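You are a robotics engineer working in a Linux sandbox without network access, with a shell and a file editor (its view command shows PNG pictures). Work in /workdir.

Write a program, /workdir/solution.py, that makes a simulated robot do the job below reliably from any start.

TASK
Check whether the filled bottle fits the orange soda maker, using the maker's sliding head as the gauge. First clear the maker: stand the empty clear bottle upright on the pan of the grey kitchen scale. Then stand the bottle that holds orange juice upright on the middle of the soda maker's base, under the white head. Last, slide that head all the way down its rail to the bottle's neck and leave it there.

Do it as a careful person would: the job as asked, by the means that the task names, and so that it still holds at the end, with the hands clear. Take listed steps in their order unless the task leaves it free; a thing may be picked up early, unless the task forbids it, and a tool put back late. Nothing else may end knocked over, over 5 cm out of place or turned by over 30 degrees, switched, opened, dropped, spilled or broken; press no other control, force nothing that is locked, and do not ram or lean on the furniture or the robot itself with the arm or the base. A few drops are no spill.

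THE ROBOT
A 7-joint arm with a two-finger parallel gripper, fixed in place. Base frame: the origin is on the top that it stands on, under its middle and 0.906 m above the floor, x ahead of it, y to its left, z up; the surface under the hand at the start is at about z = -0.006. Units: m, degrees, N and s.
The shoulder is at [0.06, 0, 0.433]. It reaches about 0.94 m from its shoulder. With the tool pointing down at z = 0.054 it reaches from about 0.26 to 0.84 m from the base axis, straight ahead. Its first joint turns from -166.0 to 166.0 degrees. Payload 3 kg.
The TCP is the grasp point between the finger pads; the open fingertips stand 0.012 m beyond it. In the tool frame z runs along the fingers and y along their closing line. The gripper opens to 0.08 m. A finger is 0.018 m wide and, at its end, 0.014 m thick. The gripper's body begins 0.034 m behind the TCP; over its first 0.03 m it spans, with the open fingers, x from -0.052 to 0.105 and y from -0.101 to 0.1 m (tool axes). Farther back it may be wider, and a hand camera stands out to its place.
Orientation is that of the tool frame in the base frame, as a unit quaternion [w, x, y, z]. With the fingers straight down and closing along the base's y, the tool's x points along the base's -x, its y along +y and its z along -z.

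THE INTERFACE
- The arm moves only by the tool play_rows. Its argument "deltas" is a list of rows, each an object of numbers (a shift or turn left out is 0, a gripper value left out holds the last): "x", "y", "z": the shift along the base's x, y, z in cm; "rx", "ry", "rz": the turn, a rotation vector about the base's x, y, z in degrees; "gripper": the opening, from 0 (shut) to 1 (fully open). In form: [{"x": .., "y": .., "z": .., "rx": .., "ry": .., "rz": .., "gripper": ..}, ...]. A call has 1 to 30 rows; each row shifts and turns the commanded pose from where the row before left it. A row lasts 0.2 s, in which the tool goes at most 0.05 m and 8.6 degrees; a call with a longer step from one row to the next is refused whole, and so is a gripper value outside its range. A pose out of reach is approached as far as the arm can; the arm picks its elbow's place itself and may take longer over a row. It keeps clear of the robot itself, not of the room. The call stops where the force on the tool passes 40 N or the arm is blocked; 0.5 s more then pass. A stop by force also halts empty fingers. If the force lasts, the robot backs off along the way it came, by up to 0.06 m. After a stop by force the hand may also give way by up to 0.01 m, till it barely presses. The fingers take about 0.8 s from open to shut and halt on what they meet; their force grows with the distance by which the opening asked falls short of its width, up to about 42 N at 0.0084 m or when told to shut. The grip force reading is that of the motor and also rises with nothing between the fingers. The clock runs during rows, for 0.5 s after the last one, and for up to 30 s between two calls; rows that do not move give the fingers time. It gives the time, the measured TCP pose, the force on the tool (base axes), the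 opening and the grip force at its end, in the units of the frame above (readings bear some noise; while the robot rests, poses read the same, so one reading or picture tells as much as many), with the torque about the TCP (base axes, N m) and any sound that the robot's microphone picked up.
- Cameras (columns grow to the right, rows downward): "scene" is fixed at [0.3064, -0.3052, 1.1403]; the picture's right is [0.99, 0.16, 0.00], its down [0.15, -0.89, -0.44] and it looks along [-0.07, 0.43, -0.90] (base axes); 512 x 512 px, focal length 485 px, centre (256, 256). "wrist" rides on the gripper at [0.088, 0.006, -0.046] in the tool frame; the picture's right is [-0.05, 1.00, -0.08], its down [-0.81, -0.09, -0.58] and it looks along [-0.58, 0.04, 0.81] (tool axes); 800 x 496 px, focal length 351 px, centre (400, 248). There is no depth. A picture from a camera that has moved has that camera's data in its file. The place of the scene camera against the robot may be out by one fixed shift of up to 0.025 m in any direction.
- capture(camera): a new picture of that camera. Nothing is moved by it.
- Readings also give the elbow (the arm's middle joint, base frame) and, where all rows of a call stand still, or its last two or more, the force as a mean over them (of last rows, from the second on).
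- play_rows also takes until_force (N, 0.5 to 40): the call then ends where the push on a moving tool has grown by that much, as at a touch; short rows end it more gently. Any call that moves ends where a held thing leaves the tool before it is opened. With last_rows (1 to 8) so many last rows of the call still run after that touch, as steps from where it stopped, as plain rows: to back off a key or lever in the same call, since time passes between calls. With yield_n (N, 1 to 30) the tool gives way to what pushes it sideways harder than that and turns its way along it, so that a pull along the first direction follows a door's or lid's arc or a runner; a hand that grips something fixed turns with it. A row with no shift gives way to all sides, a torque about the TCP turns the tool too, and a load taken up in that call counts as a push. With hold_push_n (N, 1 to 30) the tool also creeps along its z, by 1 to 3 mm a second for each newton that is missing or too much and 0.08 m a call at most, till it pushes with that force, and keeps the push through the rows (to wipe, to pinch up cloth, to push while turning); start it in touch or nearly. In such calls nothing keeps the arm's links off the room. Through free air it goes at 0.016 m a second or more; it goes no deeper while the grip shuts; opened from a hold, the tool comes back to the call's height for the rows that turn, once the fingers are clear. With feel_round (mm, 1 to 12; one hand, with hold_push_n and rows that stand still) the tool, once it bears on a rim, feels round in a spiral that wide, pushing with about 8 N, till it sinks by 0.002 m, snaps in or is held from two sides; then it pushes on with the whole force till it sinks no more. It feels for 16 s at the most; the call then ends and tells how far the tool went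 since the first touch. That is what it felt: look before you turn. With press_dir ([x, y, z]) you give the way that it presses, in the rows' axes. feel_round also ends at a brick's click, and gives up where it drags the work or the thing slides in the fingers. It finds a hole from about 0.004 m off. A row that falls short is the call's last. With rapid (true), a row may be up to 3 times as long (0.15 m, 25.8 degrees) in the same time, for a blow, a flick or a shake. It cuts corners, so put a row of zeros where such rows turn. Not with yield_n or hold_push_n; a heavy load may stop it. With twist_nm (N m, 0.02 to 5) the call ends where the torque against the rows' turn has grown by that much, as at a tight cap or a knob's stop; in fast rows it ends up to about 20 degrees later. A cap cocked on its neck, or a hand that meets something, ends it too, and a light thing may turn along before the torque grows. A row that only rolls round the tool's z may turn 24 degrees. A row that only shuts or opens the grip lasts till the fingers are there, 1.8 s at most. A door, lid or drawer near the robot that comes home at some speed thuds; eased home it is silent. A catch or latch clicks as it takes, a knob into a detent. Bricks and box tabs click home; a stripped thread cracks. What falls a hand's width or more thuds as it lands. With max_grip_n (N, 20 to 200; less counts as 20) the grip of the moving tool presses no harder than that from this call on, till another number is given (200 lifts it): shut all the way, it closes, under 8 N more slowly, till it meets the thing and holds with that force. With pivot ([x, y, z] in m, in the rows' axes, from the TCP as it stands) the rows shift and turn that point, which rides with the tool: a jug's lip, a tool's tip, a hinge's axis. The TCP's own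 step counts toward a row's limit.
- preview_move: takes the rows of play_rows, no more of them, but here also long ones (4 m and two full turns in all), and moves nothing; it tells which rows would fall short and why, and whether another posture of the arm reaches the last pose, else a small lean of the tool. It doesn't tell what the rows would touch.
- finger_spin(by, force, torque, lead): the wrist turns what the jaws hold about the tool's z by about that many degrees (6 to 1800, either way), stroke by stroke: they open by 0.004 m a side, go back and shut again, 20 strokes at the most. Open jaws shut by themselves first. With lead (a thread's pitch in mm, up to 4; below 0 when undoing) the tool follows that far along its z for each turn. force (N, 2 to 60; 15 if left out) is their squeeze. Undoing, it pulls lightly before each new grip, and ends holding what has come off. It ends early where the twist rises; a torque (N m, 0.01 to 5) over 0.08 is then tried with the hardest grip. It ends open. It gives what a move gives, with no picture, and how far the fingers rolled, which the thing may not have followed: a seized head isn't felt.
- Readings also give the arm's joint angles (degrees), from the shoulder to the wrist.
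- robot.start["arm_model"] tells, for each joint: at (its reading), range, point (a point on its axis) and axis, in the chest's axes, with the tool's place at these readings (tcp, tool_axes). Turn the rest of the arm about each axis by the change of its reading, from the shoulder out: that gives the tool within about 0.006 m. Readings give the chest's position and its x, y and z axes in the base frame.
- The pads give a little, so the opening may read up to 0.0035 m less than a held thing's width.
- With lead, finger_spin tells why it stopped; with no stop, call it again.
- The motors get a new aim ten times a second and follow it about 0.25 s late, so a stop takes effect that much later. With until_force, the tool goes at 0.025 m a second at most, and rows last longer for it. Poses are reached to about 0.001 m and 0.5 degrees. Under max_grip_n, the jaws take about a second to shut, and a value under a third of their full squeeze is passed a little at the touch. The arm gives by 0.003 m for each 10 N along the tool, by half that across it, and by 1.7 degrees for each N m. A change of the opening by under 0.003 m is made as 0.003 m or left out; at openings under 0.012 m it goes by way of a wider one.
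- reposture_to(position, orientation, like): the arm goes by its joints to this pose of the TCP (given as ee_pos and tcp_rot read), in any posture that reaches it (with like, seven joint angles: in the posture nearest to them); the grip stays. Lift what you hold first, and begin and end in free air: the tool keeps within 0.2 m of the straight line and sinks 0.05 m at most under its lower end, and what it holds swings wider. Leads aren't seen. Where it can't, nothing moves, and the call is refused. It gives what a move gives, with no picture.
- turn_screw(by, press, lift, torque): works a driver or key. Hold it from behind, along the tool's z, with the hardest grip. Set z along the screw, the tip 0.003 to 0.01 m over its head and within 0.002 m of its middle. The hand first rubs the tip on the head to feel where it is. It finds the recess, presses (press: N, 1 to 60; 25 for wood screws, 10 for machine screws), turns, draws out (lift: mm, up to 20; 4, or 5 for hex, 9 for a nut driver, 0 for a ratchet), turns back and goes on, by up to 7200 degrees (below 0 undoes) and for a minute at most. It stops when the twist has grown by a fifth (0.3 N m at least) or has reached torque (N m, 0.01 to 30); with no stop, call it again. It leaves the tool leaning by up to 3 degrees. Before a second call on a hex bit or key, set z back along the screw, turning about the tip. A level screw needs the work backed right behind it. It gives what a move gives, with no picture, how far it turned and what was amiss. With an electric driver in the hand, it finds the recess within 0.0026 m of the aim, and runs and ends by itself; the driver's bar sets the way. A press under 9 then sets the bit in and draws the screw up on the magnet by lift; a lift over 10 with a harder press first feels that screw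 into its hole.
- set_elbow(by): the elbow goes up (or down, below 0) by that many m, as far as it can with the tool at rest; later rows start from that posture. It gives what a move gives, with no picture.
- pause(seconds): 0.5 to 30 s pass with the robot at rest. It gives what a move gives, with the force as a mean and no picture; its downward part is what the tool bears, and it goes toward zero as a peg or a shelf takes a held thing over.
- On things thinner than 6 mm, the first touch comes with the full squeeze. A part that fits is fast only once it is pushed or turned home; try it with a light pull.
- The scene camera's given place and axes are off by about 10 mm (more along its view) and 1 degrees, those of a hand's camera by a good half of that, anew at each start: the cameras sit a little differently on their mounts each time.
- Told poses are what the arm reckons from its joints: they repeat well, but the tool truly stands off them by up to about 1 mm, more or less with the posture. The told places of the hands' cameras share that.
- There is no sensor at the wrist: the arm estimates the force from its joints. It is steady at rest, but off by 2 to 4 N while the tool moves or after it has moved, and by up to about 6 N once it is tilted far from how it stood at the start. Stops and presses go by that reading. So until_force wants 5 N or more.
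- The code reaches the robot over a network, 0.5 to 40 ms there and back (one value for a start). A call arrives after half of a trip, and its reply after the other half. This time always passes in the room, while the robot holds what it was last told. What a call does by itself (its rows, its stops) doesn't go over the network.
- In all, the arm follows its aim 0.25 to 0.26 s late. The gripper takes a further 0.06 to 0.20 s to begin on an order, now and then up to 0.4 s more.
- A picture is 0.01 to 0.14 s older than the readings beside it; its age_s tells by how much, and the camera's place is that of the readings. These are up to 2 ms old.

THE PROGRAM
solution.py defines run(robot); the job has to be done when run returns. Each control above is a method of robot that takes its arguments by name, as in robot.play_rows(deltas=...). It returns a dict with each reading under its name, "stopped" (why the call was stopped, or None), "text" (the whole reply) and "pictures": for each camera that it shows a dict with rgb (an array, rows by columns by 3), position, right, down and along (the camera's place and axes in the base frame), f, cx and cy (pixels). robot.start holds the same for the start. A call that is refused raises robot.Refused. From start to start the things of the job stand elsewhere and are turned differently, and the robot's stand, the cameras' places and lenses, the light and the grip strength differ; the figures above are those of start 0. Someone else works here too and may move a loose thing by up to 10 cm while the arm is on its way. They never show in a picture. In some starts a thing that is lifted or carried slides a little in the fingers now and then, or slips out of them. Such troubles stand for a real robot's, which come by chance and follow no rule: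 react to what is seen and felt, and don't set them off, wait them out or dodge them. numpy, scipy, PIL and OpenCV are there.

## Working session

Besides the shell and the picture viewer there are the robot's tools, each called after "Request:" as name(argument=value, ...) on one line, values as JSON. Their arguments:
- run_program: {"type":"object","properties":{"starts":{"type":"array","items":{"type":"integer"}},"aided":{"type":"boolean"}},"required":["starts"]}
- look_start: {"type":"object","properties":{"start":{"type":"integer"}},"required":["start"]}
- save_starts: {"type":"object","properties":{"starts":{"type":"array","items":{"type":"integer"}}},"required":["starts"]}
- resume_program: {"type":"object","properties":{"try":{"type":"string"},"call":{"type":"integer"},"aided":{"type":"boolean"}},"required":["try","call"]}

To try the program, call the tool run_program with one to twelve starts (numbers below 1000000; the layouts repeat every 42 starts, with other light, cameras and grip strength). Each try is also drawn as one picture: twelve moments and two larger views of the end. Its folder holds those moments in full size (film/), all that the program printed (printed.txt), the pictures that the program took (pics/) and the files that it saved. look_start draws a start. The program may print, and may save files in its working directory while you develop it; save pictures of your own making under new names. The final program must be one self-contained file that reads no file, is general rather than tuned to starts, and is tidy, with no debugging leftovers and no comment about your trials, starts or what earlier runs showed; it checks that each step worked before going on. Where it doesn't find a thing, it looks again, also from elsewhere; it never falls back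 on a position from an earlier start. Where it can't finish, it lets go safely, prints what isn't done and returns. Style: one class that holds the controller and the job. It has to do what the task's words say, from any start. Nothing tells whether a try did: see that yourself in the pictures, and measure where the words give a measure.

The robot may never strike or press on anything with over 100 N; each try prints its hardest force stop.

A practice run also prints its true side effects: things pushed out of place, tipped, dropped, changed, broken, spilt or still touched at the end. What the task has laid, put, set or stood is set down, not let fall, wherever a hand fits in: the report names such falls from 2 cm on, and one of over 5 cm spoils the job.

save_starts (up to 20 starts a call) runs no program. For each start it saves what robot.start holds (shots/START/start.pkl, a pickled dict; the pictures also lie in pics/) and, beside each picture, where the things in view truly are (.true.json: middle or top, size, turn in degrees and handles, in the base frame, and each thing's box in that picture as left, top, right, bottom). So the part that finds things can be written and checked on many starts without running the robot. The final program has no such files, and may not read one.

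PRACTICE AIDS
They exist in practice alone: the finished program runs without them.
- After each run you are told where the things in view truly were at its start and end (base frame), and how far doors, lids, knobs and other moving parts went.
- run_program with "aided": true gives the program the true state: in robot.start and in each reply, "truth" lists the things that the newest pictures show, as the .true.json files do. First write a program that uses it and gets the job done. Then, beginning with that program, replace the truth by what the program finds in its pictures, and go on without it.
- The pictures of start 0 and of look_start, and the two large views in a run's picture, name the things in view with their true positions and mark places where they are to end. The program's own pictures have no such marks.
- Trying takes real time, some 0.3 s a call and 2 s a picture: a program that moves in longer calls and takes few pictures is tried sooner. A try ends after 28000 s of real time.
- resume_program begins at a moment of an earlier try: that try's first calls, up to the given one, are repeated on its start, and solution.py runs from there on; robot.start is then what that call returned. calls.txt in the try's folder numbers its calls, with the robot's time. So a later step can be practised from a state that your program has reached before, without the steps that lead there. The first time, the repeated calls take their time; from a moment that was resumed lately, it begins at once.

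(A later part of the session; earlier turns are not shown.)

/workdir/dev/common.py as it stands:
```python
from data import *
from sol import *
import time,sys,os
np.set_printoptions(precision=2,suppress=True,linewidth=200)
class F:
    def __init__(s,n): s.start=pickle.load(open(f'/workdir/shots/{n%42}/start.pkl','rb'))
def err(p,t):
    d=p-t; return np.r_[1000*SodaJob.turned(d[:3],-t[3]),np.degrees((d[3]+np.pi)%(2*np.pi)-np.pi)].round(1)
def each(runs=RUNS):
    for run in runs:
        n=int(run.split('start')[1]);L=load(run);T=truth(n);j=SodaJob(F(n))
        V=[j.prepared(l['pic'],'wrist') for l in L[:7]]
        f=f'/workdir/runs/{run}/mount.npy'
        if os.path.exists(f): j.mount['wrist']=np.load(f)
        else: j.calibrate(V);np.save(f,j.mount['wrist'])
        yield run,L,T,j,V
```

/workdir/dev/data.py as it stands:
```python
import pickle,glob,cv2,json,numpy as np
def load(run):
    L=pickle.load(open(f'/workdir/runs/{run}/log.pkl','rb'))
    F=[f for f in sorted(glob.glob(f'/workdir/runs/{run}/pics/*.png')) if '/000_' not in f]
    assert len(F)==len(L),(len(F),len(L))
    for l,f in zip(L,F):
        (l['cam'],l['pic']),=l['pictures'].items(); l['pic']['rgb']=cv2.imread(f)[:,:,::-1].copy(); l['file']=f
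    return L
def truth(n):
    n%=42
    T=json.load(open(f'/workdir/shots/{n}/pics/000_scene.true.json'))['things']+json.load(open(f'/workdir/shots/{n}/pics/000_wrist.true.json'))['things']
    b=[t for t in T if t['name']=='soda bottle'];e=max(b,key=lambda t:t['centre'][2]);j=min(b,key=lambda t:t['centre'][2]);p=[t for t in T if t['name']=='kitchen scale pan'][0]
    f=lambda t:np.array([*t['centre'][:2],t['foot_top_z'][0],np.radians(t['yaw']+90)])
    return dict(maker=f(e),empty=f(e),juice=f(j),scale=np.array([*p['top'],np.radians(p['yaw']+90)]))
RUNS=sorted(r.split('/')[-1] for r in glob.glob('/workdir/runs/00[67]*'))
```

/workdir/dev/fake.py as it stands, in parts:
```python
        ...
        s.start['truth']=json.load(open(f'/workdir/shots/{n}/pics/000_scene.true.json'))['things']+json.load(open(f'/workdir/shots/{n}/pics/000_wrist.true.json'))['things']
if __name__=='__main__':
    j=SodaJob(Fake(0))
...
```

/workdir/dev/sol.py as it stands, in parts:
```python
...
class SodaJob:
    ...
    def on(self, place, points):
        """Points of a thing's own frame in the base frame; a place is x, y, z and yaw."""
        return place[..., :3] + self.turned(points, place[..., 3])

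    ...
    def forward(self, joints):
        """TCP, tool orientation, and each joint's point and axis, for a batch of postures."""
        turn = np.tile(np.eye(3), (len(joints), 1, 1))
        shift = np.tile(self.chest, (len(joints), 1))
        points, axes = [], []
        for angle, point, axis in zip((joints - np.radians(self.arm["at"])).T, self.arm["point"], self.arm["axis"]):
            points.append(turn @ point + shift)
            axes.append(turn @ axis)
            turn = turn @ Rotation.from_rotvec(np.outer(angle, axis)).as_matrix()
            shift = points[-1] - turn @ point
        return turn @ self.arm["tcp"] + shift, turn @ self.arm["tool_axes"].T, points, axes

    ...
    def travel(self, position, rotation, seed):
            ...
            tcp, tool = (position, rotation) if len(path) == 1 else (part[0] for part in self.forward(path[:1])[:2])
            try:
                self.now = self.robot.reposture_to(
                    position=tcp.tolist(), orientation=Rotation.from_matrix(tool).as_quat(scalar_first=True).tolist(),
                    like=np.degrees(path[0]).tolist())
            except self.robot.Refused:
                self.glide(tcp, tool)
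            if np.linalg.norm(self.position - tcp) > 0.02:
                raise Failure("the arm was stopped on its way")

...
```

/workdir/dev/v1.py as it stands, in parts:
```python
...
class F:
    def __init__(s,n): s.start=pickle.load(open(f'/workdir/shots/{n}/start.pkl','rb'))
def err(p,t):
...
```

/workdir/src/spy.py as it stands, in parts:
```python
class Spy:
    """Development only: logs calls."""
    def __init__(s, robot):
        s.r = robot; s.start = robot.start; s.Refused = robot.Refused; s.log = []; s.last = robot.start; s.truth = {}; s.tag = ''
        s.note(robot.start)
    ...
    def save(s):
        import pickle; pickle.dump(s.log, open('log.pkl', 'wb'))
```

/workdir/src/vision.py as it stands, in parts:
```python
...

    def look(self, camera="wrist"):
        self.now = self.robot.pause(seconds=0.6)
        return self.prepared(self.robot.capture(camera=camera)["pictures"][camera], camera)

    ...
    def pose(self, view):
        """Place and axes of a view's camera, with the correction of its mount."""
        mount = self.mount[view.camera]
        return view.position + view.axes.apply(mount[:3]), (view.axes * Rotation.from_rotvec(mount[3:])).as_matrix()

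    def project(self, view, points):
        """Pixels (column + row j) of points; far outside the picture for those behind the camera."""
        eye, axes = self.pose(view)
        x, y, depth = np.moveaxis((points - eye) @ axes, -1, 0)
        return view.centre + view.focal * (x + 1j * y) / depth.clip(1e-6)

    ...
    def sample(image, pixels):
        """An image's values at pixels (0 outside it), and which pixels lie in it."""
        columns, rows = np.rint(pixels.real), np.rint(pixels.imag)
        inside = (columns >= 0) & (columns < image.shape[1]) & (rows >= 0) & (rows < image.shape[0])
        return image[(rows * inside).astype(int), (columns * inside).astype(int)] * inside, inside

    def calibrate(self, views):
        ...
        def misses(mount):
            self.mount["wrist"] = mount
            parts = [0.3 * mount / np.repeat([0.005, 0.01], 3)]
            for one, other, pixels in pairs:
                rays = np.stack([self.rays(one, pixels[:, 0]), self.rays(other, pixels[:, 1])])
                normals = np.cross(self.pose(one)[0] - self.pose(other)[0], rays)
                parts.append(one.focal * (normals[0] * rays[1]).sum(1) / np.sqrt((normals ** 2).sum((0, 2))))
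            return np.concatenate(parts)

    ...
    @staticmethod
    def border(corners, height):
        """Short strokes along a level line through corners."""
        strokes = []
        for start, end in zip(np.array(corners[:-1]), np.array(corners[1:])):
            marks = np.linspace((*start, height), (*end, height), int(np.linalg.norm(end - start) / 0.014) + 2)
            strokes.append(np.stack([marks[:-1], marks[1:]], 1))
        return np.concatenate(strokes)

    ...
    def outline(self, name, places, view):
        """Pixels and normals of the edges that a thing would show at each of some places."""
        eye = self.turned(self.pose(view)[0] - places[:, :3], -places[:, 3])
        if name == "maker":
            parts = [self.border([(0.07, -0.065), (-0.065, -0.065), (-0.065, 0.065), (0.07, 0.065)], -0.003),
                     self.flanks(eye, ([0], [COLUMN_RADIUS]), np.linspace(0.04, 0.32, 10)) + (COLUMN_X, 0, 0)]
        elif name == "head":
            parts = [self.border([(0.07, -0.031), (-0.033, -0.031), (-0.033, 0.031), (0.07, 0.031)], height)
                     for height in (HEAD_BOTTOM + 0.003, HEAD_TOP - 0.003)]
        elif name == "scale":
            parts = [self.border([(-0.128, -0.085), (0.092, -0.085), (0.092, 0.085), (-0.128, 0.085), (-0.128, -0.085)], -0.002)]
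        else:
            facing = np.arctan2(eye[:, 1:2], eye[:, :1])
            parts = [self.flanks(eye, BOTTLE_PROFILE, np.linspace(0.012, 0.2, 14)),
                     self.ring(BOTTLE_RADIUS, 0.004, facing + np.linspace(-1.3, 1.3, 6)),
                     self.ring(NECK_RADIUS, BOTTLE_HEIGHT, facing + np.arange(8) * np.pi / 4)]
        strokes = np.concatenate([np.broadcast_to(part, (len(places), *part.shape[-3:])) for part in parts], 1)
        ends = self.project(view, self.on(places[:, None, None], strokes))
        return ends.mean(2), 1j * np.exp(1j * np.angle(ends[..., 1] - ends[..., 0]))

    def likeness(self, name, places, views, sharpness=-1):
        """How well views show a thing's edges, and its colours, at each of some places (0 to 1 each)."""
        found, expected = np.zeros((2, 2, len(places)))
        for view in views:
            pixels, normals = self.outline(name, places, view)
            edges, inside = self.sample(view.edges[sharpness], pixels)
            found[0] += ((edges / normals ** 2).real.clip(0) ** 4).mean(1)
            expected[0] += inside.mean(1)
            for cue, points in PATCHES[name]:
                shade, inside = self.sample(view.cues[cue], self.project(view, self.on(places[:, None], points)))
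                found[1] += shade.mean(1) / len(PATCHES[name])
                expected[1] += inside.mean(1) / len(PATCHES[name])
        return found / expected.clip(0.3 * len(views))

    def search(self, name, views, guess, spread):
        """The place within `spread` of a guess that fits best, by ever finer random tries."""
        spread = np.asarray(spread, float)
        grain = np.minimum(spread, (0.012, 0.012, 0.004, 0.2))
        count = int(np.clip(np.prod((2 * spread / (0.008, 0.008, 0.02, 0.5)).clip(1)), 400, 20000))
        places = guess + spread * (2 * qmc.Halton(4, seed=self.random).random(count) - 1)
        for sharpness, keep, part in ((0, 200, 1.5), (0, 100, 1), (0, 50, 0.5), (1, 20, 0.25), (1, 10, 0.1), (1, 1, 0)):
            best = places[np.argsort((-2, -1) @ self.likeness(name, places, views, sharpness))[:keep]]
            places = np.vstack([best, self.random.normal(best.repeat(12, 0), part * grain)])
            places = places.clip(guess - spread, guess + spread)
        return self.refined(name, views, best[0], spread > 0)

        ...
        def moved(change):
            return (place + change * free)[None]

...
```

View /workdir/dev/m.png

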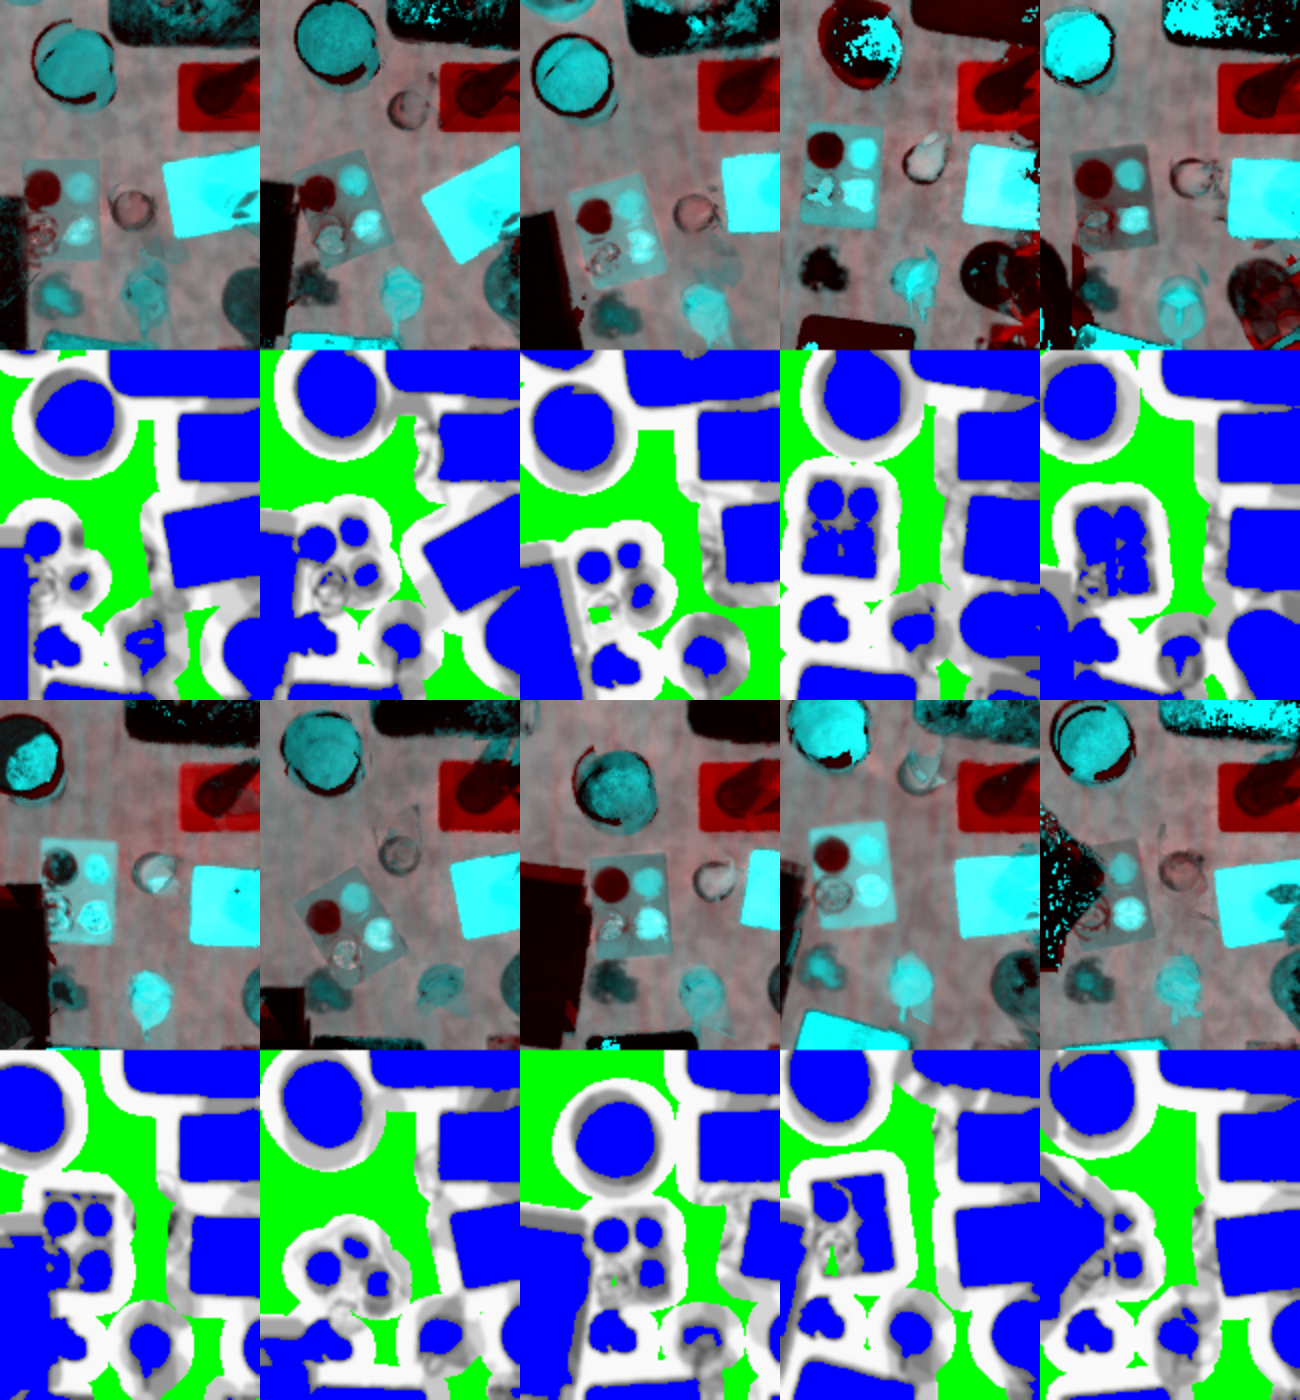

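```bash
cd /workdir/dev && cat > v8.py <<'E'
from common import *
rows=[]
for run,L,T,j,V in each():
    X,Y=np.meshgrid(np.arange(-.42,.1,.004),np.arange(-.5,.2,.004));P=j.on(T['maker'],np.stack([X,Y,X*0-.016],-1));S=[];C=[];I=[]
    for v in V:
        col=np.log(cv2.GaussianBlur(v.rgb.astype('f'),(0,0),.8)+4);ch=-np.diff(col)-j.tints['wrist'][0];w0=j.tints['wrist'][1]-j.tints['wrist'][0]
        z=(ch[...,0]+1j*ch[...,1])/complex(*w0)
        p=j.project(v,P);w,i=j.sample(z,p);C.append(np.where(i[...,None],np.dstack([w.real,w.imag]),np.nan))
    m=cv2.medianBlur(np.nan_to_num(np.nanmedian(C,0)).astype('f'),3)
    c=np.median(m[np.linalg.norm(m-(1,0),axis=2)<.3],0)
    e=np.linalg.norm((m-c)/(.25,.12),axis=2);print(c,np.percentile(e[e<1.5],[50,80]))
    free=e<1
    free|=np.linalg.norm(P[...,:2]-T['juice'][:2],axis=2)<.048
    free=cv2.morphologyEx(free.astype('u1'),cv2.MORPH_CLOSE,np.ones((3,3)))>0
    d=cv2.distanceTransform(free.astype('u1'),2,5)*.004
    b=np.dstack([(e*200).clip(0,255)]*3).astype('u1');b[~free]=(255,0,0);b[d>.05,1]=255
    rows.append(cv2.resize(b[::-1],None,fx=2,fy=2))
cv2.imwrite('m.png',np.vstack([np.hstack(rows[:5]),np.hstack(rows[5:])]))
E
python -W ignore v8.py
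```

```text
[1.03 0.  ] [0.36 0.77]
[ 1.05 -0.01] [0.32 0.58]
[ 0.99 -0.02] [0.37 0.83]
[ 1.02 -0.02] [0.42 0.67]
[ 1.03 -0.01] [0.37 0.64]
[ 1.02 -0.02] [0.33 0.57]
[ 0.98 -0.02] [0.32 0.67]
[ 1.07 -0.01] [0.4 0.7]
[ 1.   -0.02] [0.34 0.64]
[ 1.05 -0.  ] [0.39 0.74]
```

View /workdir/dev/m.png

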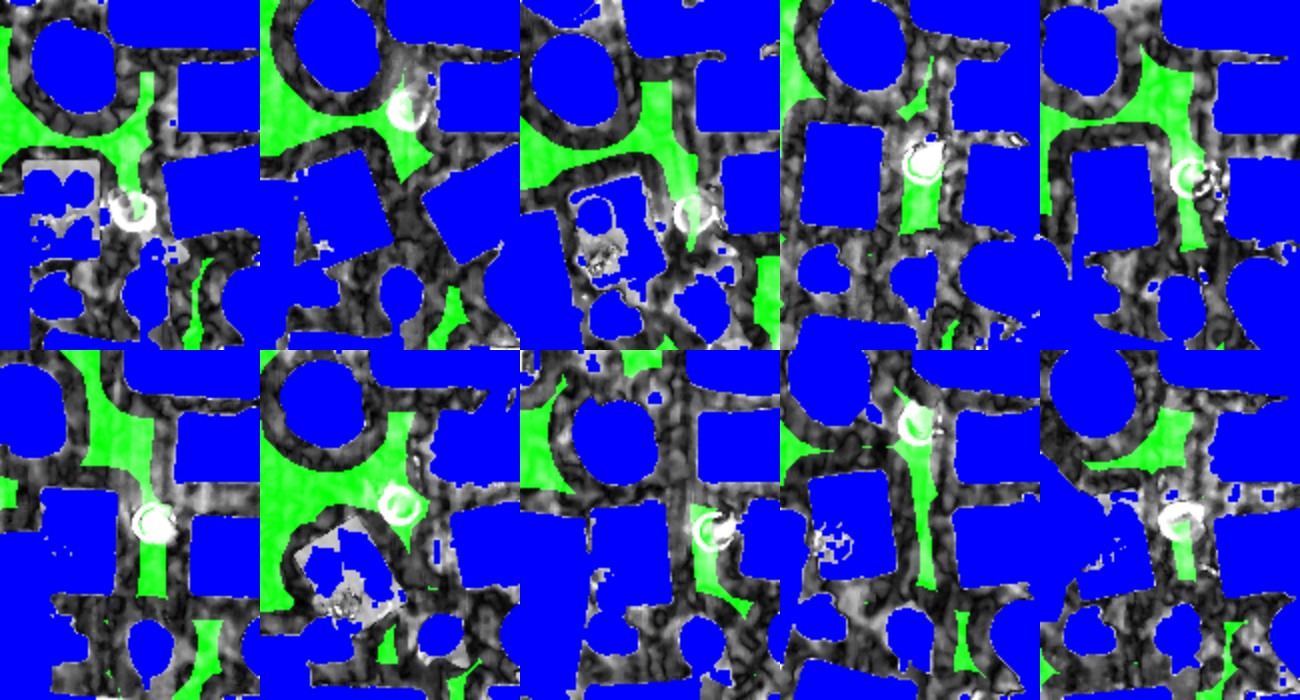

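```bash
cd /workdir && for r in 007_start1 007_start25 006_start4; do grep -B3 -A1 HEAD runs/$r/trace.txt runs/$r/printed.txt 2>/dev/null| cut -d' ' -f2- | cut -c1-330; done; grep -h -B2 -A2 "down empty" runs/007_start25/trace.txt | cut -c1-330; grep -h -B2 -A1 "left the tool" runs/007_start29/trace.txt | cut -c1-330; python - <<'E'
import pickle
L=pickle.load(open('/workdir/runs/007_start1/log.pkl','rb'))
T={t['name']:t for l in L[:7] for t in l['truth']}
print({k:(t.get('size'),) for k,t in T.items()}); print(L[8]['now'].keys())
E
```

```text
     TRUTH moved soda maker head [0.533 0.341 0.255]
  play_r 25 126.3 [0.5122, 0.3446, 0.2709] F [-0.3, 2.4, 2.1] g 0.0 0.0 [36, 16, 2, 123, -1, 41, 50] stopped in row 16: the force on the tool passed its limit at 40 N (the readings are from after the stop); the commanded pose is now the measured one
     TRUTH moved soda maker head [0.533 0.341 0.241]
[ 0.0002 -0.0004  0.2569]
  play_r 6 128.1 [0.5116, 0.3453, 0.3851] F [0.4, 0.1, -1.2] g 0.0 0.0 [35, 6, 2, 118, 0, 56, 50] 
     TRUTH moved soda maker head [0.406 0.416 0.244]
  play_r 23 127.0 [0.3848, 0.4136, 0.2636] F [-1.6, -1.8, 0.1] g 0.0 19.6 [47, 11, 5, 132, -2, 37, 45] stopped in row 16: the force on the tool changed by as much as was asked; the commanded pose now lies on the row's line, as far along as the tool got
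     TRUTH moved soda maker head [0.406 0.416 0.233]
[-0.0002  0.0006  0.2566]
  play_r 6 128.7 [0.3845, 0.412, 0.3781] F [-0.2, -0.5, -1.6] g 0.0 19.1 [46, 0, 6, 127, 0, 53, 44] 
     TRUTH moved soda maker head [0.466 0.416 0.247]
  play_r 23 148.8 [0.4447, 0.4129, 0.2659] F [-2.0, -0.9, 0.6] g 0.0 16.2 [44, 16, 4, 124, -2, 40, 41] stopped in row 17: the force on the tool changed by as much as was asked; the commanded pose now lies on the row's line, as far along as the tool got
     TRUTH moved soda maker head [0.466 0.416 0.236]
[-0.0003 -0.0001  0.2569]
  play_r 6 150.5 [0.4444, 0.4125, 0.3801] F [-0.6, 0.6, -1.2] g 0.0 15.5 [43, 6, 4, 119, -1, 55, 41] 
      TRUTH bottle [ 0.305 -0.154  0.112] tilt 0
   pause 0 68.0 [0.3061, -0.154, 0.204] F [-0.2, -1.1, -1.0] g 0.0436 35.5 [41, 11, -37, 167, -81, 64, -186] 
   capture 13 wrist down empty
   play_r 3 69.5 [0.3066, -0.154, 0.204] F [-1.0, -1.6, -1.6] g 0.0799 0.1 [41, 11, -37, 166, -81, 64, -186] 
   play_r 5 71.0 [0.3093, -0.0694, 0.2354] F [0.1, -1.3, -2.8] g 0.0799 0.1 [50, 2, -27, 166, -62, 74, -192] 
   pause 0 117.3 [0.3361, 0.2643, 0.1988] F [-0.4, 0.6, -6.8] g 0.0437 27.2 [55, 24, 14, 139, -64, 83, -194] 
   capture 26 wrist held juice
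   play_r 1 118.5 [0.3364, 0.264, 0.2165] F [0.5, -1.2, -1.8] g 0.0169 0.0 [54, 21, 14, 140, -63, 83, -196] stopped in row 1: the held thing left the tool; the commanded pose is now the measured one
      TRUTH bottle [0.334 0.264 0.099] tilt 0
{'soda bottle': ([0.08, 0.077, 0.206],), 'kitchen scale pan': ([0.146, 0.14],), 'soda maker base': ([0.028, 0.028],), 'soda maker head': (None,), 'jar lid': ([0.077, 0.076, 0.016],), 'kitchen window sash': (None,), 'churn crank': (None,), 'citrus press lever': (None,), 'pepper mill crank': (None,), 'soda maker gas button': (None,), 'stand mixer head': (None,), 'stand mixer speed dial': (None,), 'soda maker': ([0.13, 0.24, 0.36],), 'stand mixer beater': (None,), 'mixer bowl': ([0.237, 0.2, 0.15],), 'rice bowl': ([0.14, 0.136, 0.066],), 'lemon half': ([0.058, 0.058, 0.028],), 'orange half': ([0.068, 0.068, 0.033],), 'drinking glass': ([0.072, 0.068, 0.075],), 'stand mixer': ([0.254, 0.35, 0.224],)}
dict_keys(['stopped', 'text', 'time_s', 'ee_pos', 'tcp_rot', 'force', 'mean force', 'wrist_torque', 'grip_width', 'gripper_force', 'joint angles', 'elbow', 'chest position', 'chest axes'])
```

```bash
cd /workdir && mkdir -p src/old && cp src/*.py src/old/ && cat > src/head.py <<'E'
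"""Clear the soda maker, stand the juice bottle in it and slide its head down."""

from itertools import combinations
from types import SimpleNamespace

import cv2
import numpy as np
from scipy.ndimage import map_coordinates
from scipy.optimize import least_squares
from scipy.sparse.csgraph import dijkstra
from scipy.spatial.transform import Rotation
from scipy.stats import qmc

UP = np.array([0.0, 0.0, 1.0])
DEGREE = np.pi / 180

# Sizes in m. The maker's frame has its origin where a bottle stands and x toward the column;
# the scale's has its origin on the middle of the pan and x away from the display.
BOTTLES = ("empty", "juice")
BOTTLE_HEIGHT, BOTTLE_RADIUS, NECK_RADIUS = 0.206, 0.04, 0.0215
BOTTLE_PROFILE = ((0.13, 0.185), (BOTTLE_RADIUS, NECK_RADIUS))
BASE_THICKNESS, BASE_HALF_WIDTH = 0.016, 0.065
COLUMN_X, COLUMN_RADIUS = 0.125, 0.044
HEAD_BOTTOM, HEAD_TOP, HEAD_TRAVEL = 0.283, 0.319, 0.075
SCALE_THICKNESS, SCALE_HALF_WIDTH, SCALE_FRONT, SCALE_BACK = 0.018, 0.085, -0.128, 0.092

# Spots of each thing, in its own frame, and the colour cue that they show.
PATCHES = {
    "maker": [("paint", [(COLUMN_X, 0, z) for z in np.linspace(0.05, 0.33, 8)]),
              ("paint", [(x, y, 0) for x in (-0.05, 0, 0.05) for y in (-0.05, 0.05)]),
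              ("white", [(x, 0, 0.3) for x in (-0.01, 0.02, 0.05)])],
    "head": [("white", [(x, y, HEAD_TOP) for x in (-0.02, 0.02, 0.06) for y in (-0.02, 0.02)]),
             ("white", [(-0.035, y, HEAD_BOTTOM + 0.012) for y in (-0.02, 0.02)])],
    "scale": [("grey", [(x, y, 0) for x in (-0.11, -0.05, 0.01, 0.07) for y in (-0.065, 0, 0.065)]),
              ("wood", [(x, y, -SCALE_THICKNESS) for x in (-0.08, 0.04) for y in (-0.11, 0.11)]
               + [(x, 0, -SCALE_THICKNESS) for x in (-0.15, 0.115)])],
    "juice": [("juice", [(x, y, z) for x in (-0.018, 0.018) for y in (-0.018, 0.018) for z in (0.02, 0.075)])],
    "empty": []}
# The least likeness of edges and of colours at which a thing counts as seen.
SEEN = {"maker": (0.33, 0.4), "head": (0.2, 0.3), "scale": (0.35, 0.5), "juice": (0.42, 0.3), "empty": (0.42, 0)}

# A bottle is taken by its neck with the fingers this far below level, so that the hand fits under the head.
GRIP_HEIGHT, GRIP_PITCH = 0.195, 20 * DEGREE
APPROACH = 0.09
LIFT = 0.01
CLUTTER_HEIGHT = 0.15
SAFE_GAP = 0.035
MAP_CELL, MAP_CORNER, MAP_SHAPE = 0.004, np.array([-0.6, -0.9]), (190, 310)

# Spheres that cover the hand with the last link, and a held bottle: x, y, z in the tool frame, and radius.
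HAND_SPHERES = np.array(
    [(0, y, z, r) for y in (-0.08, -0.04, 0, 0.04, 0.08) for z, r in ((-0.054, 0.022), (-0.08, 0.028))]
    + [(0, y, -0.008, 0.014) for y in (-0.05, 0.05)]
    + [(0.093, 0, -0.054, 0.022), (0.06, 0, -0.08, 0.014), (-0.034, 0, -0.08, 0.024),
       (0.04, -0.04, -0.125, 0.03), (0, 0, -0.145, 0.047), (0, 0, -0.2, 0.05), (0, 0, -0.25, 0.055)])
LOAD_SPHERES = np.array([(depth * np.cos(GRIP_PITCH), 0, depth * np.sin(GRIP_PITCH), radius) for depth, radius in
                         ((0.005, 0.025), (0.045, 0.035), (0.085, 0.043), (0.13, 0.043), (0.175, 0.045))])

# The hand hanging straight down, ahead of the robot.
HANGING = np.radians([0, 0, 0, 120, 0, 60, 0])
# How much a turn of each joint moves the hand, for comparing ways.
LEVERAGE = np.array([1, 1, 0.8, 0.8, 0.5, 0.5, 0.3])


class SodaJob:
    """Controller and job: find the things, plan round them, move and check each step.

    A place is x, y, z and yaw. A stance is the TCP's x, y and z, the azimuth and downward pitch of the fingers,
    and the angle of the third joint, which swings the elbow.
    """

    def __init__(self, robot):
        self.robot = robot
        self.now = robot.start
        self.arm = {key: np.array(value, float) for key, value in robot.start["arm_model"].items()}
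        self.chest = np.array(robot.start["chest position"])
        self.shoulder = self.chest + self.arm["point"][1]
        self.random = np.random.default_rng(0)
        self.mount = np.zeros(6)
        self.tints = None
        self.places = {}
        self.clutter_map = None
        self.held = None
        self.head_down = False

    # ------------------------------------------------------------------ geometry

    @property
    def position(self):
        return np.array(self.now["ee_pos"])

    @property
    def rotation(self):
        w, x, y, z = self.now["tcp_rot"]
        return Rotation.from_quat([x, y, z, w]).as_matrix()

    @property
    def joints(self):
        return np.radians(self.now["joint angles"])

    @property
    def stance(self):
        x, y, z = self.rotation.T
        return np.r_[self.position, np.arctan2(-y[0], y[1]), np.arctan2(-z[2], -x[2]), self.joints[2]]

    @property
    def worktop(self):
        return self.places["maker"][2] - BASE_THICKNESS

    @staticmethod
    def wrapped(angle):
        return (angle + np.pi) % (2 * np.pi) - np.pi

    @staticmethod
    def heading(angle):
        return np.stack([np.cos(angle), np.sin(angle), np.zeros_like(angle)], -1)

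    @staticmethod
    def turned(points, yaw):
        """Points turned about the vertical."""
        x, y, z = np.moveaxis(np.asarray(points, float), -1, 0)
        cos, sin = np.cos(yaw), np.sin(yaw)
        return np.stack(np.broadcast_arrays(cos * x - sin * y, sin * x + cos * y, z), -1)

    def on(self, place, points):
        """Points of a thing's own frame in the base frame."""
        return place[..., :3] + self.turned(points, place[..., 3])

    def seen_from(self, name, points):
        """Points of the base frame in a thing's own frame."""
        return self.turned(points[..., :3] - self.places[name][:3], -self.places[name][3])

    def bearing(self, points):
        return np.arctan2(points[..., 1] - self.shoulder[1], points[..., 0] - self.shoulder[0])

    def tool(self, azimuth, pitch):
        """Tool orientation: fingers along an azimuth, pitched down, closing level, camera underneath."""
        ahead, cos, sin = self.heading(azimuth), np.cos(pitch)[..., None], np.sin(pitch)[..., None]
        z, x = ahead * cos - UP * sin, -ahead * sin - UP * cos
        return np.stack([x, np.cross(z, x), z], -1)

    def level(self, points):
        """Height of what a bottle would stand on at some points."""
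        x, y, _ = self.seen_from("maker", points).T
        rise = BASE_THICKNESS * (np.maximum(abs(x), abs(y)) < BASE_HALF_WIDTH)
        x, y, _ = self.seen_from("scale", points).T
        return self.worktop + rise + SCALE_THICKNESS * ((SCALE_FRONT < x) & (x < SCALE_BACK) & (abs(y) < SCALE_HALF_WIDTH))
E
cat > src/motion.py <<'E'

    # ------------------------------------------------------------------ planning

    def forward(self, joints):
        """TCP, tool orientation, and each joint's point and axis, for a batch of postures."""
        turn = np.tile(np.eye(3), (len(joints), 1, 1))
        shift = np.tile(self.chest, (len(joints), 1))
        points, axes = [], []
        for angle, point, axis in zip((joints - np.radians(self.arm["at"])).T, self.arm["point"], self.arm["axis"]):
            points.append(turn @ point + shift)
            axes.append(turn @ axis)
            turn = turn @ Rotation.from_rotvec(np.outer(angle, axis)).as_matrix()
            shift = points[-1] - turn @ point
        return turn @ self.arm["tcp"] + shift, turn @ self.arm["tool_axes"].T, np.array(points), np.array(axes)

    def postures(self, stances):
        """Joint angles for stances, found by turning the hanging hand into each, and whether they reach them."""
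        bearing = self.bearing(stances)
        joints = HANGING + np.outer(bearing, np.arange(7) == 0)
        for part in np.minimum(np.arange(1, 17) / 10, 1):
            joints[:, 2] = part * stances[:, 5]
            aim = self.tool(bearing + part * self.wrapped(stances[:, 3] - bearing),
                            np.pi / 2 + part * (stances[:, 4] - np.pi / 2))
            tcp, tool, points, axes = self.forward(joints)
            miss = np.hstack([stances[:, :3] - tcp, 0.15 * np.cross(tool, aim, axis=1).sum(2)])
            slopes = np.concatenate([np.cross(axes, tcp - points), 0.3 * axes], 2).transpose(1, 0, 2)
            slopes[:, 2] = 0
            step = (slopes @ np.linalg.solve(slopes.transpose(0, 2, 1) @ slopes + 1e-4 * np.eye(6), miss[..., None]))[..., 0]
            joints += step / (abs(step).max(1, keepdims=True) / 0.6).clip(1)
        return joints, np.linalg.norm(miss, axis=1) < 0.001

    def block(self, place, x, y, length, width, radius, bottom, top, weight=30):
        """An upright rounded block in a thing's frame: middle, half sides, rounding, heights and cost of touching it."""
        middle = self.on(place, (x, y, 0))
        return [*middle[:2], place[3], length, width, radius, middle[2] + bottom, middle[2] + top, weight]

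    def bottle_blocks(self, place):
        return [self.block(place, 0, 0, 0, 0, BOTTLE_RADIUS, -1, 0.15),
                self.block(place, 0, 0, 0, 0, NECK_RADIUS + 0.002, -1, BOTTLE_HEIGHT)]

    def obstacles(self, bottles):
        """Blocks to keep off: the robot's stand, the maker, its surroundings and some bottles."""
        base = np.zeros(4)
        blocks = [self.block(base, *self.shoulder[:2], 0, 0, 0.1, -1, self.shoulder[2] + 0.08),
                  self.block(base, -0.03, 0.03, 0.18, 0.17, 0, -1, 0.1, 3),
                  self.block(base, -0.16, 0.16, 0, 0, 0.05, -1, 2)]
        if "maker" not in self.places:
            return blocks + [self.block(base, 0, 0, 2, 2, 0, -1, 0.43, 10)]
        maker = self.places["maker"]
        blocks += [self.block(maker, COLUMN_X, 0, 0, 0, COLUMN_RADIUS, -1, 0.35),
                   self.block(maker, 0.021, 0, 0.046, 0.023, 0.01, HEAD_BOTTOM - HEAD_TRAVEL * self.head_down, HEAD_TOP),
                   self.block(maker, 0, 0, 0, 0, 0.004, 0.25, HEAD_TOP)]
        # Room is left for the wall behind the maker and for the row of appliances that it stands in.
        blocks += [self.block(maker, *room, 10) for room in (
            (0.7, 0, 0.5, 2, 0, -1, 2), (0.1, 0.29, 0.26, 0.1, 0.05, -1, 0.35), (-0.08, 0.2, 0.03, 0, 0.115, -1, 0.175),
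            (0.2, -0.2, 0.19, 0.02, 0.035, -1, 0.42), (0.15, -0.38, 0.16, 0.03, 0.06, -1, 0.2),
            (0.25, -0.8, 0.24, 0.2, 0.03, -1, 0.25))]
        return blocks + [block for name in bottles if name in self.places and name != self.held
                         for block in self.bottle_blocks(self.places[name])]

    def gaps(self, joints, blocks, loaded):
        """For each posture, the distance of arm, hand and load from each block."""
        tcp, tool, points, axes = self.forward(joints)
        spheres = np.vstack([HAND_SPHERES, LOAD_SPHERES]) if loaded else HAND_SPHERES
        elbow, wrist = points[3], points[5]
        links = np.stack([elbow, (elbow + wrist) / 2, wrist + 0.05 * axes[5], wrist - 0.05 * axes[5]], 1)
        centres = np.concatenate([links, tcp[:, None] + spheres[:, :3] @ tool.transpose(0, 2, 1)], 1).astype(np.float32)
        radii = np.r_[0.08, 0.075, 0.065, 0.065, spheres[:, 3]].astype(np.float32)
        x, y, yaw, length, width, radius, bottom, top, _ = np.array(blocks, np.float32).T
        dx, dy, z = centres[..., :1] - x, centres[..., 1:2] - y, centres[..., 2:]

        def outside(a, b):
            return np.sqrt(a.clip(0) ** 2 + b.clip(0) ** 2) + np.maximum(a, b).clip(None, 0)

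        level = outside(abs(dx * np.cos(yaw) + dy * np.sin(yaw)) - length,
                        abs(dy * np.cos(yaw) - dx * np.sin(yaw)) - width) - radius
        return (outside(level, np.maximum(bottom - z, z - top)) - radii[:, None]).min(1)

    def strain(self, joints, blocks, loaded):
        """Cost of postures, which grows near obstacles and joint limits and with a straight wrist or a low arm."""
        near = (1 - self.gaps(joints, blocks, loaded) / SAFE_GAP).clip(0) ** 3 @ np.array(blocks)[:, -1]
        low, high = self.arm["range"].T
        margin = np.minimum(np.degrees(joints) - low, high - np.degrees(joints))
        points = self.forward(joints)[2]
        cramped = np.column_stack([(15 - margin) / 5, 10 * (3 - margin), (30 - np.degrees(joints[:, 5])) / 10,
                                   (0.27 - points[5][:, 2]) / 0.03, (0.45 - points[3][:, 2]) / 0.05])
        return near + (cramped.clip(0) ** 2).sum(1) + 0.3 * joints[:, 2] ** 2

    def easiest(self, choices, dislike=0, bottles=BOTTLES, loaded=False):
        """Of some series of stances without the elbow's swing, the least strained one with its best swing."""
        swings = np.radians(np.arange(-30, 61, 15))
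        stances = np.array([[[(*stance, swing) for stance in series] for series in choices] for swing in swings])
        joints, reached = self.postures(stances.reshape(-1, 6))
        costs = np.where(reached, self.strain(joints, self.obstacles(bottles), loaded), np.inf)
        costs = costs.reshape(stances.shape[:3]).mean(2) + dislike
        if costs.min() > 300:
            raise RuntimeError("the hand has no room to get there")
        return stances[np.unravel_index(costs.argmin(), costs.shape)]

    def efforts(self, starts, ends, lowest):
        """Cost of straight moves between postures; the TCP is to stay above `lowest` and a held bottle upright."""
        lengths = np.linalg.norm((ends - starts) * LEVERAGE, axis=1)
        counts = (lengths / 0.07).astype(int) + 2
        move = np.repeat(np.arange(len(counts)), counts)
        part = np.concatenate([(np.arange(count) + 0.5) / count for count in counts])
        joints = starts[move] + part[:, None] * (ends - starts)[move]
        tcp, tool, _, _ = self.forward(joints)
        costs = 1 + self.strain(joints, self.obstacles(BOTTLES), self.held) + ((lowest - tcp[:, 2]).clip(0) / 0.008) ** 2
        if self.held:
            costs += (((tool @ self.tool(0, GRIP_PITCH)[2] - UP) / (6 * DEGREE)) ** 2).sum(1)
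        return 0.15 + lengths * np.bincount(move, costs) / counts, lengths

    def route(self, goal):
        """Postures on a cheap way to a stance: the shortest path through random stances near the best way so far."""
        way = np.array([self.stance, goal])
        way[0, 3] = goal[3] + self.wrapped(way[0, 3] - goal[3])
        scatter = np.array([0.08, 0.08, 0.06, 0.3, 0 if self.held else 0.25, 0.2])
        for count, spread, rise in ((0, 0, 0), (20, 0.5, 0.2), (20, 1, 0.05), (16, 0.4, 0), (16, 0.15, 0)):
            marks = self.random.uniform(0, len(way) - 1, count)
            near = np.stack([np.interp(marks, np.arange(len(way)), column) for column in way.T], 1)
            near[:, 2] += self.random.uniform(0, rise, count)
            stances = np.vstack([way, self.random.normal(near, spread * scatter)])
            joints = np.vstack([self.joints, self.postures(stances[1:])[0]])
            first, second = np.triu_indices(len(joints), 1)
            graph = np.zeros((len(joints), len(joints)))
            graph[first, second], lengths = self.efforts(joints[first], joints[second], way[[0, -1], 2].min())
            costs, previous = dijkstra(graph, directed=False, indices=0, return_predecessors=True)
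            path = [len(way) - 1]
            while path[0]:
                path.insert(0, previous[path[0]])
            way = stances[path]
            if not count and costs[1] < 0.5 + 1.4 * lengths[0]:
                break
        return joints[path]

    # ------------------------------------------------------------------ moving

    def check_grip(self):
        """Tell whether the hand is as it should be: empty, or still shut on a bottle's neck."""
        return not self.held or abs(self.now["grip_width"] - 2 * NECK_RADIUS) < 0.006

    def follow(self, path):
        """Go along a path of postures by the joints; tell whether a held bottle stayed in the hand."""
        blocks = [block for block in self.obstacles(BOTTLES) if block[-1] > 10]
        gaps = self.gaps(np.concatenate(np.linspace(path[:-1], path[1:], 25, axis=1)), blocks, self.held)
        if (gaps.min(0) < gaps[[0, -1]].min(0).clip(None, 0.005) - 0.005).any():
            raise RuntimeError("there is no free way for the arm")
        for start, end in zip(path[:-1], path[1:]):
            legs = np.linspace(start, end, int(abs((end - start) * LEVERAGE).max() / 0.9) + 2)[1:]
            for joints, tcp, tool in zip(legs, *self.forward(legs)[:2]):
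                self.now = self.robot.reposture_to(position=tcp.tolist(), like=np.degrees(joints).tolist(),
                                                   orientation=np.roll(Rotation.from_matrix(tool).as_quat(), 1).tolist())
                if not self.check_grip():
                    return False
                if np.linalg.norm(self.position - tcp) > 0.02:
                    raise RuntimeError("the arm was stopped on its way")
        return True

    def travel(self, goal):
        return self.follow(self.route(goal))

    def glide(self, position, step=0.005, touch=12):
        """Shift the tool in a straight line until it touches something; tell whether it arrived with its load."""
        shift = position[:3] - self.position
        count = min(int(np.linalg.norm(shift) / step) + 1, 30)
        row = dict(zip("xyz", (100 * shift / count).tolist()))
        self.now = self.robot.play_rows(deltas=[row] * count, until_force=touch)
        return np.linalg.norm(self.position - position[:3]) < 0.004 and self.check_grip()

    def jaws(self, opening):
        self.now = self.robot.play_rows(deltas=[{"gripper": opening}, {}, {}])
E
python - <<'E'
s=open('/workdir/src/vision.py').read()
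a=s.index("    def look(self");b=s.index("    def project(self")
s=s[:a]+'''    def look(self):
        self.now = self.robot.pause(seconds=0.6)
        return self.prepared(self.robot.capture(camera="wrist")["pictures"]["wrist"])

    def prepared(self, picture):
        """A view: the camera's data, colour cues, and edges as complex numbers of twice their angle."""
        rgb = np.ascontiguousarray(picture["rgb"], np.uint8)
        axes = Rotation.from_matrix(np.column_stack([picture[key] for key in ("right", "down", "along")]))
        view = SimpleNamespace(rgb=rgb, position=np.array(picture["position"], float), axes=axes, focal=picture["f"],
                               centre=complex(picture["cx"] - 0.5, picture["cy"] - 0.5), edges=[])
        for blur in (3.0, 1.5, 0.8):
            smooth = cv2.GaussianBlur(rgb.astype(np.float32), (0, 0), blur)
            slope = blur * (cv2.Sobel(smooth, -1, 1, 0) + 1j * cv2.Sobel(smooth, -1, 0, 1)) / 8
            view.contrast = (slope ** 2).mean(2)
            view.edges.append(view.contrast / ((abs(slope) ** 2).mean(2) + 6))
        view.tint, view.cues = self.cues(np.log(smooth + 4))
        return view

    def cues(self, colour):
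        """From log colours: the tint as a complex multiple of the worktop's, and colour cues from 0 to 1."""
        def ramp(value, low, high):
            return ((value - low) / (high - low)).clip(0, 1)

        def commonest(guess):
            tints = tint[(light > np.log(40)) & (light < np.log(240))]
            for reach in (0.3, 0.2, 0.15, 0.1):
                alike = np.r_[guess, tints[abs(tints - guess) < reach]]
                guess = complex(np.median(alike.real), np.median(alike.imag))
            return guess

        light, green, blue = np.moveaxis(colour, 2, 0)
        tint = light - green + 1j * (green - blue)
        if self.tints is None:
            cast = commonest(0j)
            self.tints = cast, commonest(cast + 0.4 + 0.4j) - cast
        cast, worktop = self.tints
        tint -= cast
        wood = ramp(abs(tint - worktop), 0.27, 0.14)
        light = light - np.average(light, weights=wood + 1e-3)
        red, yellow, neutral = tint.real, tint.imag, ramp(abs(tint), 0.33, 0.18)
        return tint / worktop, {
            "wood": wood,
            "grey": neutral * ramp(light, -0.7, -0.4),
            "white": neutral * ramp(light, 0, 0.3),
            "paint": ramp(red, 0.25, 0.5) * ramp(red - yellow, 0.05, 0.25),
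            "juice": ramp(np.minimum(red, yellow), 0.1, 0.25) * ramp(red - yellow, 0.35, 0.15) * ramp(light, -0.1, 0.25)}

    def pose(self, view):
        """Place and axes of a view's camera, with the correction of its mount."""
        return view.position + view.axes.apply(self.mount[:3]), (view.axes * Rotation.from_rotvec(self.mount[3:])).as_matrix()

'''+s[b:]
s=s.replace('self.mount["wrist"]','self.mount')
s=s.replace("""self.mount,
                                                loss=""","""self.mount,
                                       loss=""")
s=s.replace("[(0.07, -0.065), (-0.065, -0.065), (-0.065, 0.065), (0.07, 0.065)], -0.003","0.07, -BASE_HALF_WIDTH, BASE_HALF_WIDTH, -0.003, 3")
s=s.replace("""[self.border([(0.07, -0.031), (-0.033, -0.031), (-0.033, 0.031), (0.07, 0.031)], height)
                     for height""","""[self.border(0.07, -0.033, 0.031, height, 3) for height""")
s=s.replace("[(-0.128, -0.085), (0.092, -0.085), (0.092, 0.085), (-0.128, 0.085), (-0.128, -0.085)], -0.002","SCALE_BACK, SCALE_FRONT, SCALE_HALF_WIDTH, -0.002, 4")
s=s.replace('''    def border(corners, height):
        """Short strokes along a level line through corners."""
        strokes = []
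        for start, end in zip(np.array(corners[:-1]), np.array(corners[1:])):
            marks = np.linspace((*start, height), (*end, height), int(np.linalg.norm(end - start) / 0.014) + 2)
''','''    def border(back, front, half_width, height, sides):
        """Short strokes along the sides of a level rectangle, of which the back comes last."""
        corners = np.array([(x, y * half_width, height) for x, y in ((back, -1), (front, -1), (front, 1), (back, 1))])
        strokes = []
        for start, end in zip(corners[:sides], np.roll(corners, -1, 0)):
            marks = np.linspace(start, end, int(np.linalg.norm(end - start) / 0.014) + 2)
''')
s=s.replace("""            best = places[np.argsort(""","""            if name in BOTTLES:
                places[:, 2] = self.level(places)
            best = places[np.argsort(""")
open('/workdir/src/vision.py','w').write(s)
E
cat > src/job.py <<'E'

    # ------------------------------------------------------------------ finding things

    def find(self, name, views, guess, spread):
        """Note where a thing is if the views show it near a guess; tell whether they do."""
        place = self.search(name, views, guess, spread)
        others = [self.places[other] for other in BOTTLES if other in self.places and other != name]
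        if name in BOTTLES and any(np.linalg.norm((place - other)[:2]) < BOTTLE_RADIUS for other in others):
            return False
        if (self.likeness(name, place[None], views)[:, 0] < SEEN[name]).any():
            return False
        self.places[name] = place
        return True

    def track(self, name, views):
        """Find a thing again where it was, or else round there."""
        turn = 0 if name in BOTTLES else 1
        return any(self.find(name, views, self.places[name], spread)
                   for spread in ((0.012, 0.012, 0, 0.05 * turn), (0.13, 0.13, 0, 0.6 * turn)))

    def look_from(self, position, azimuth, pitch):
        """A view from the stance next to the given one in which the arm has room."""
        shifts = [(rise, turn) for rise in (0, 0.03, 0.08, 0.15) for turn in (0, -0.2, 0.2, -0.4, 0.4)]
        self.travel(self.easiest([[(*position + rise * UP, azimuth + turn, pitch * DEGREE)] for rise, turn in shifts],
                                 np.abs(shifts) @ (15, 2))[0])
        return self.look()

    def look_at(self, place, azimuth, height=0.31, pitch=90):
        return self.look_from(place[:3] + height * UP - APPROACH * self.heading(azimuth), azimuth, pitch)

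    def look_round(self, bearings, radius=0.38):
        """Views from high above the worktop, the camera turned differently in each."""
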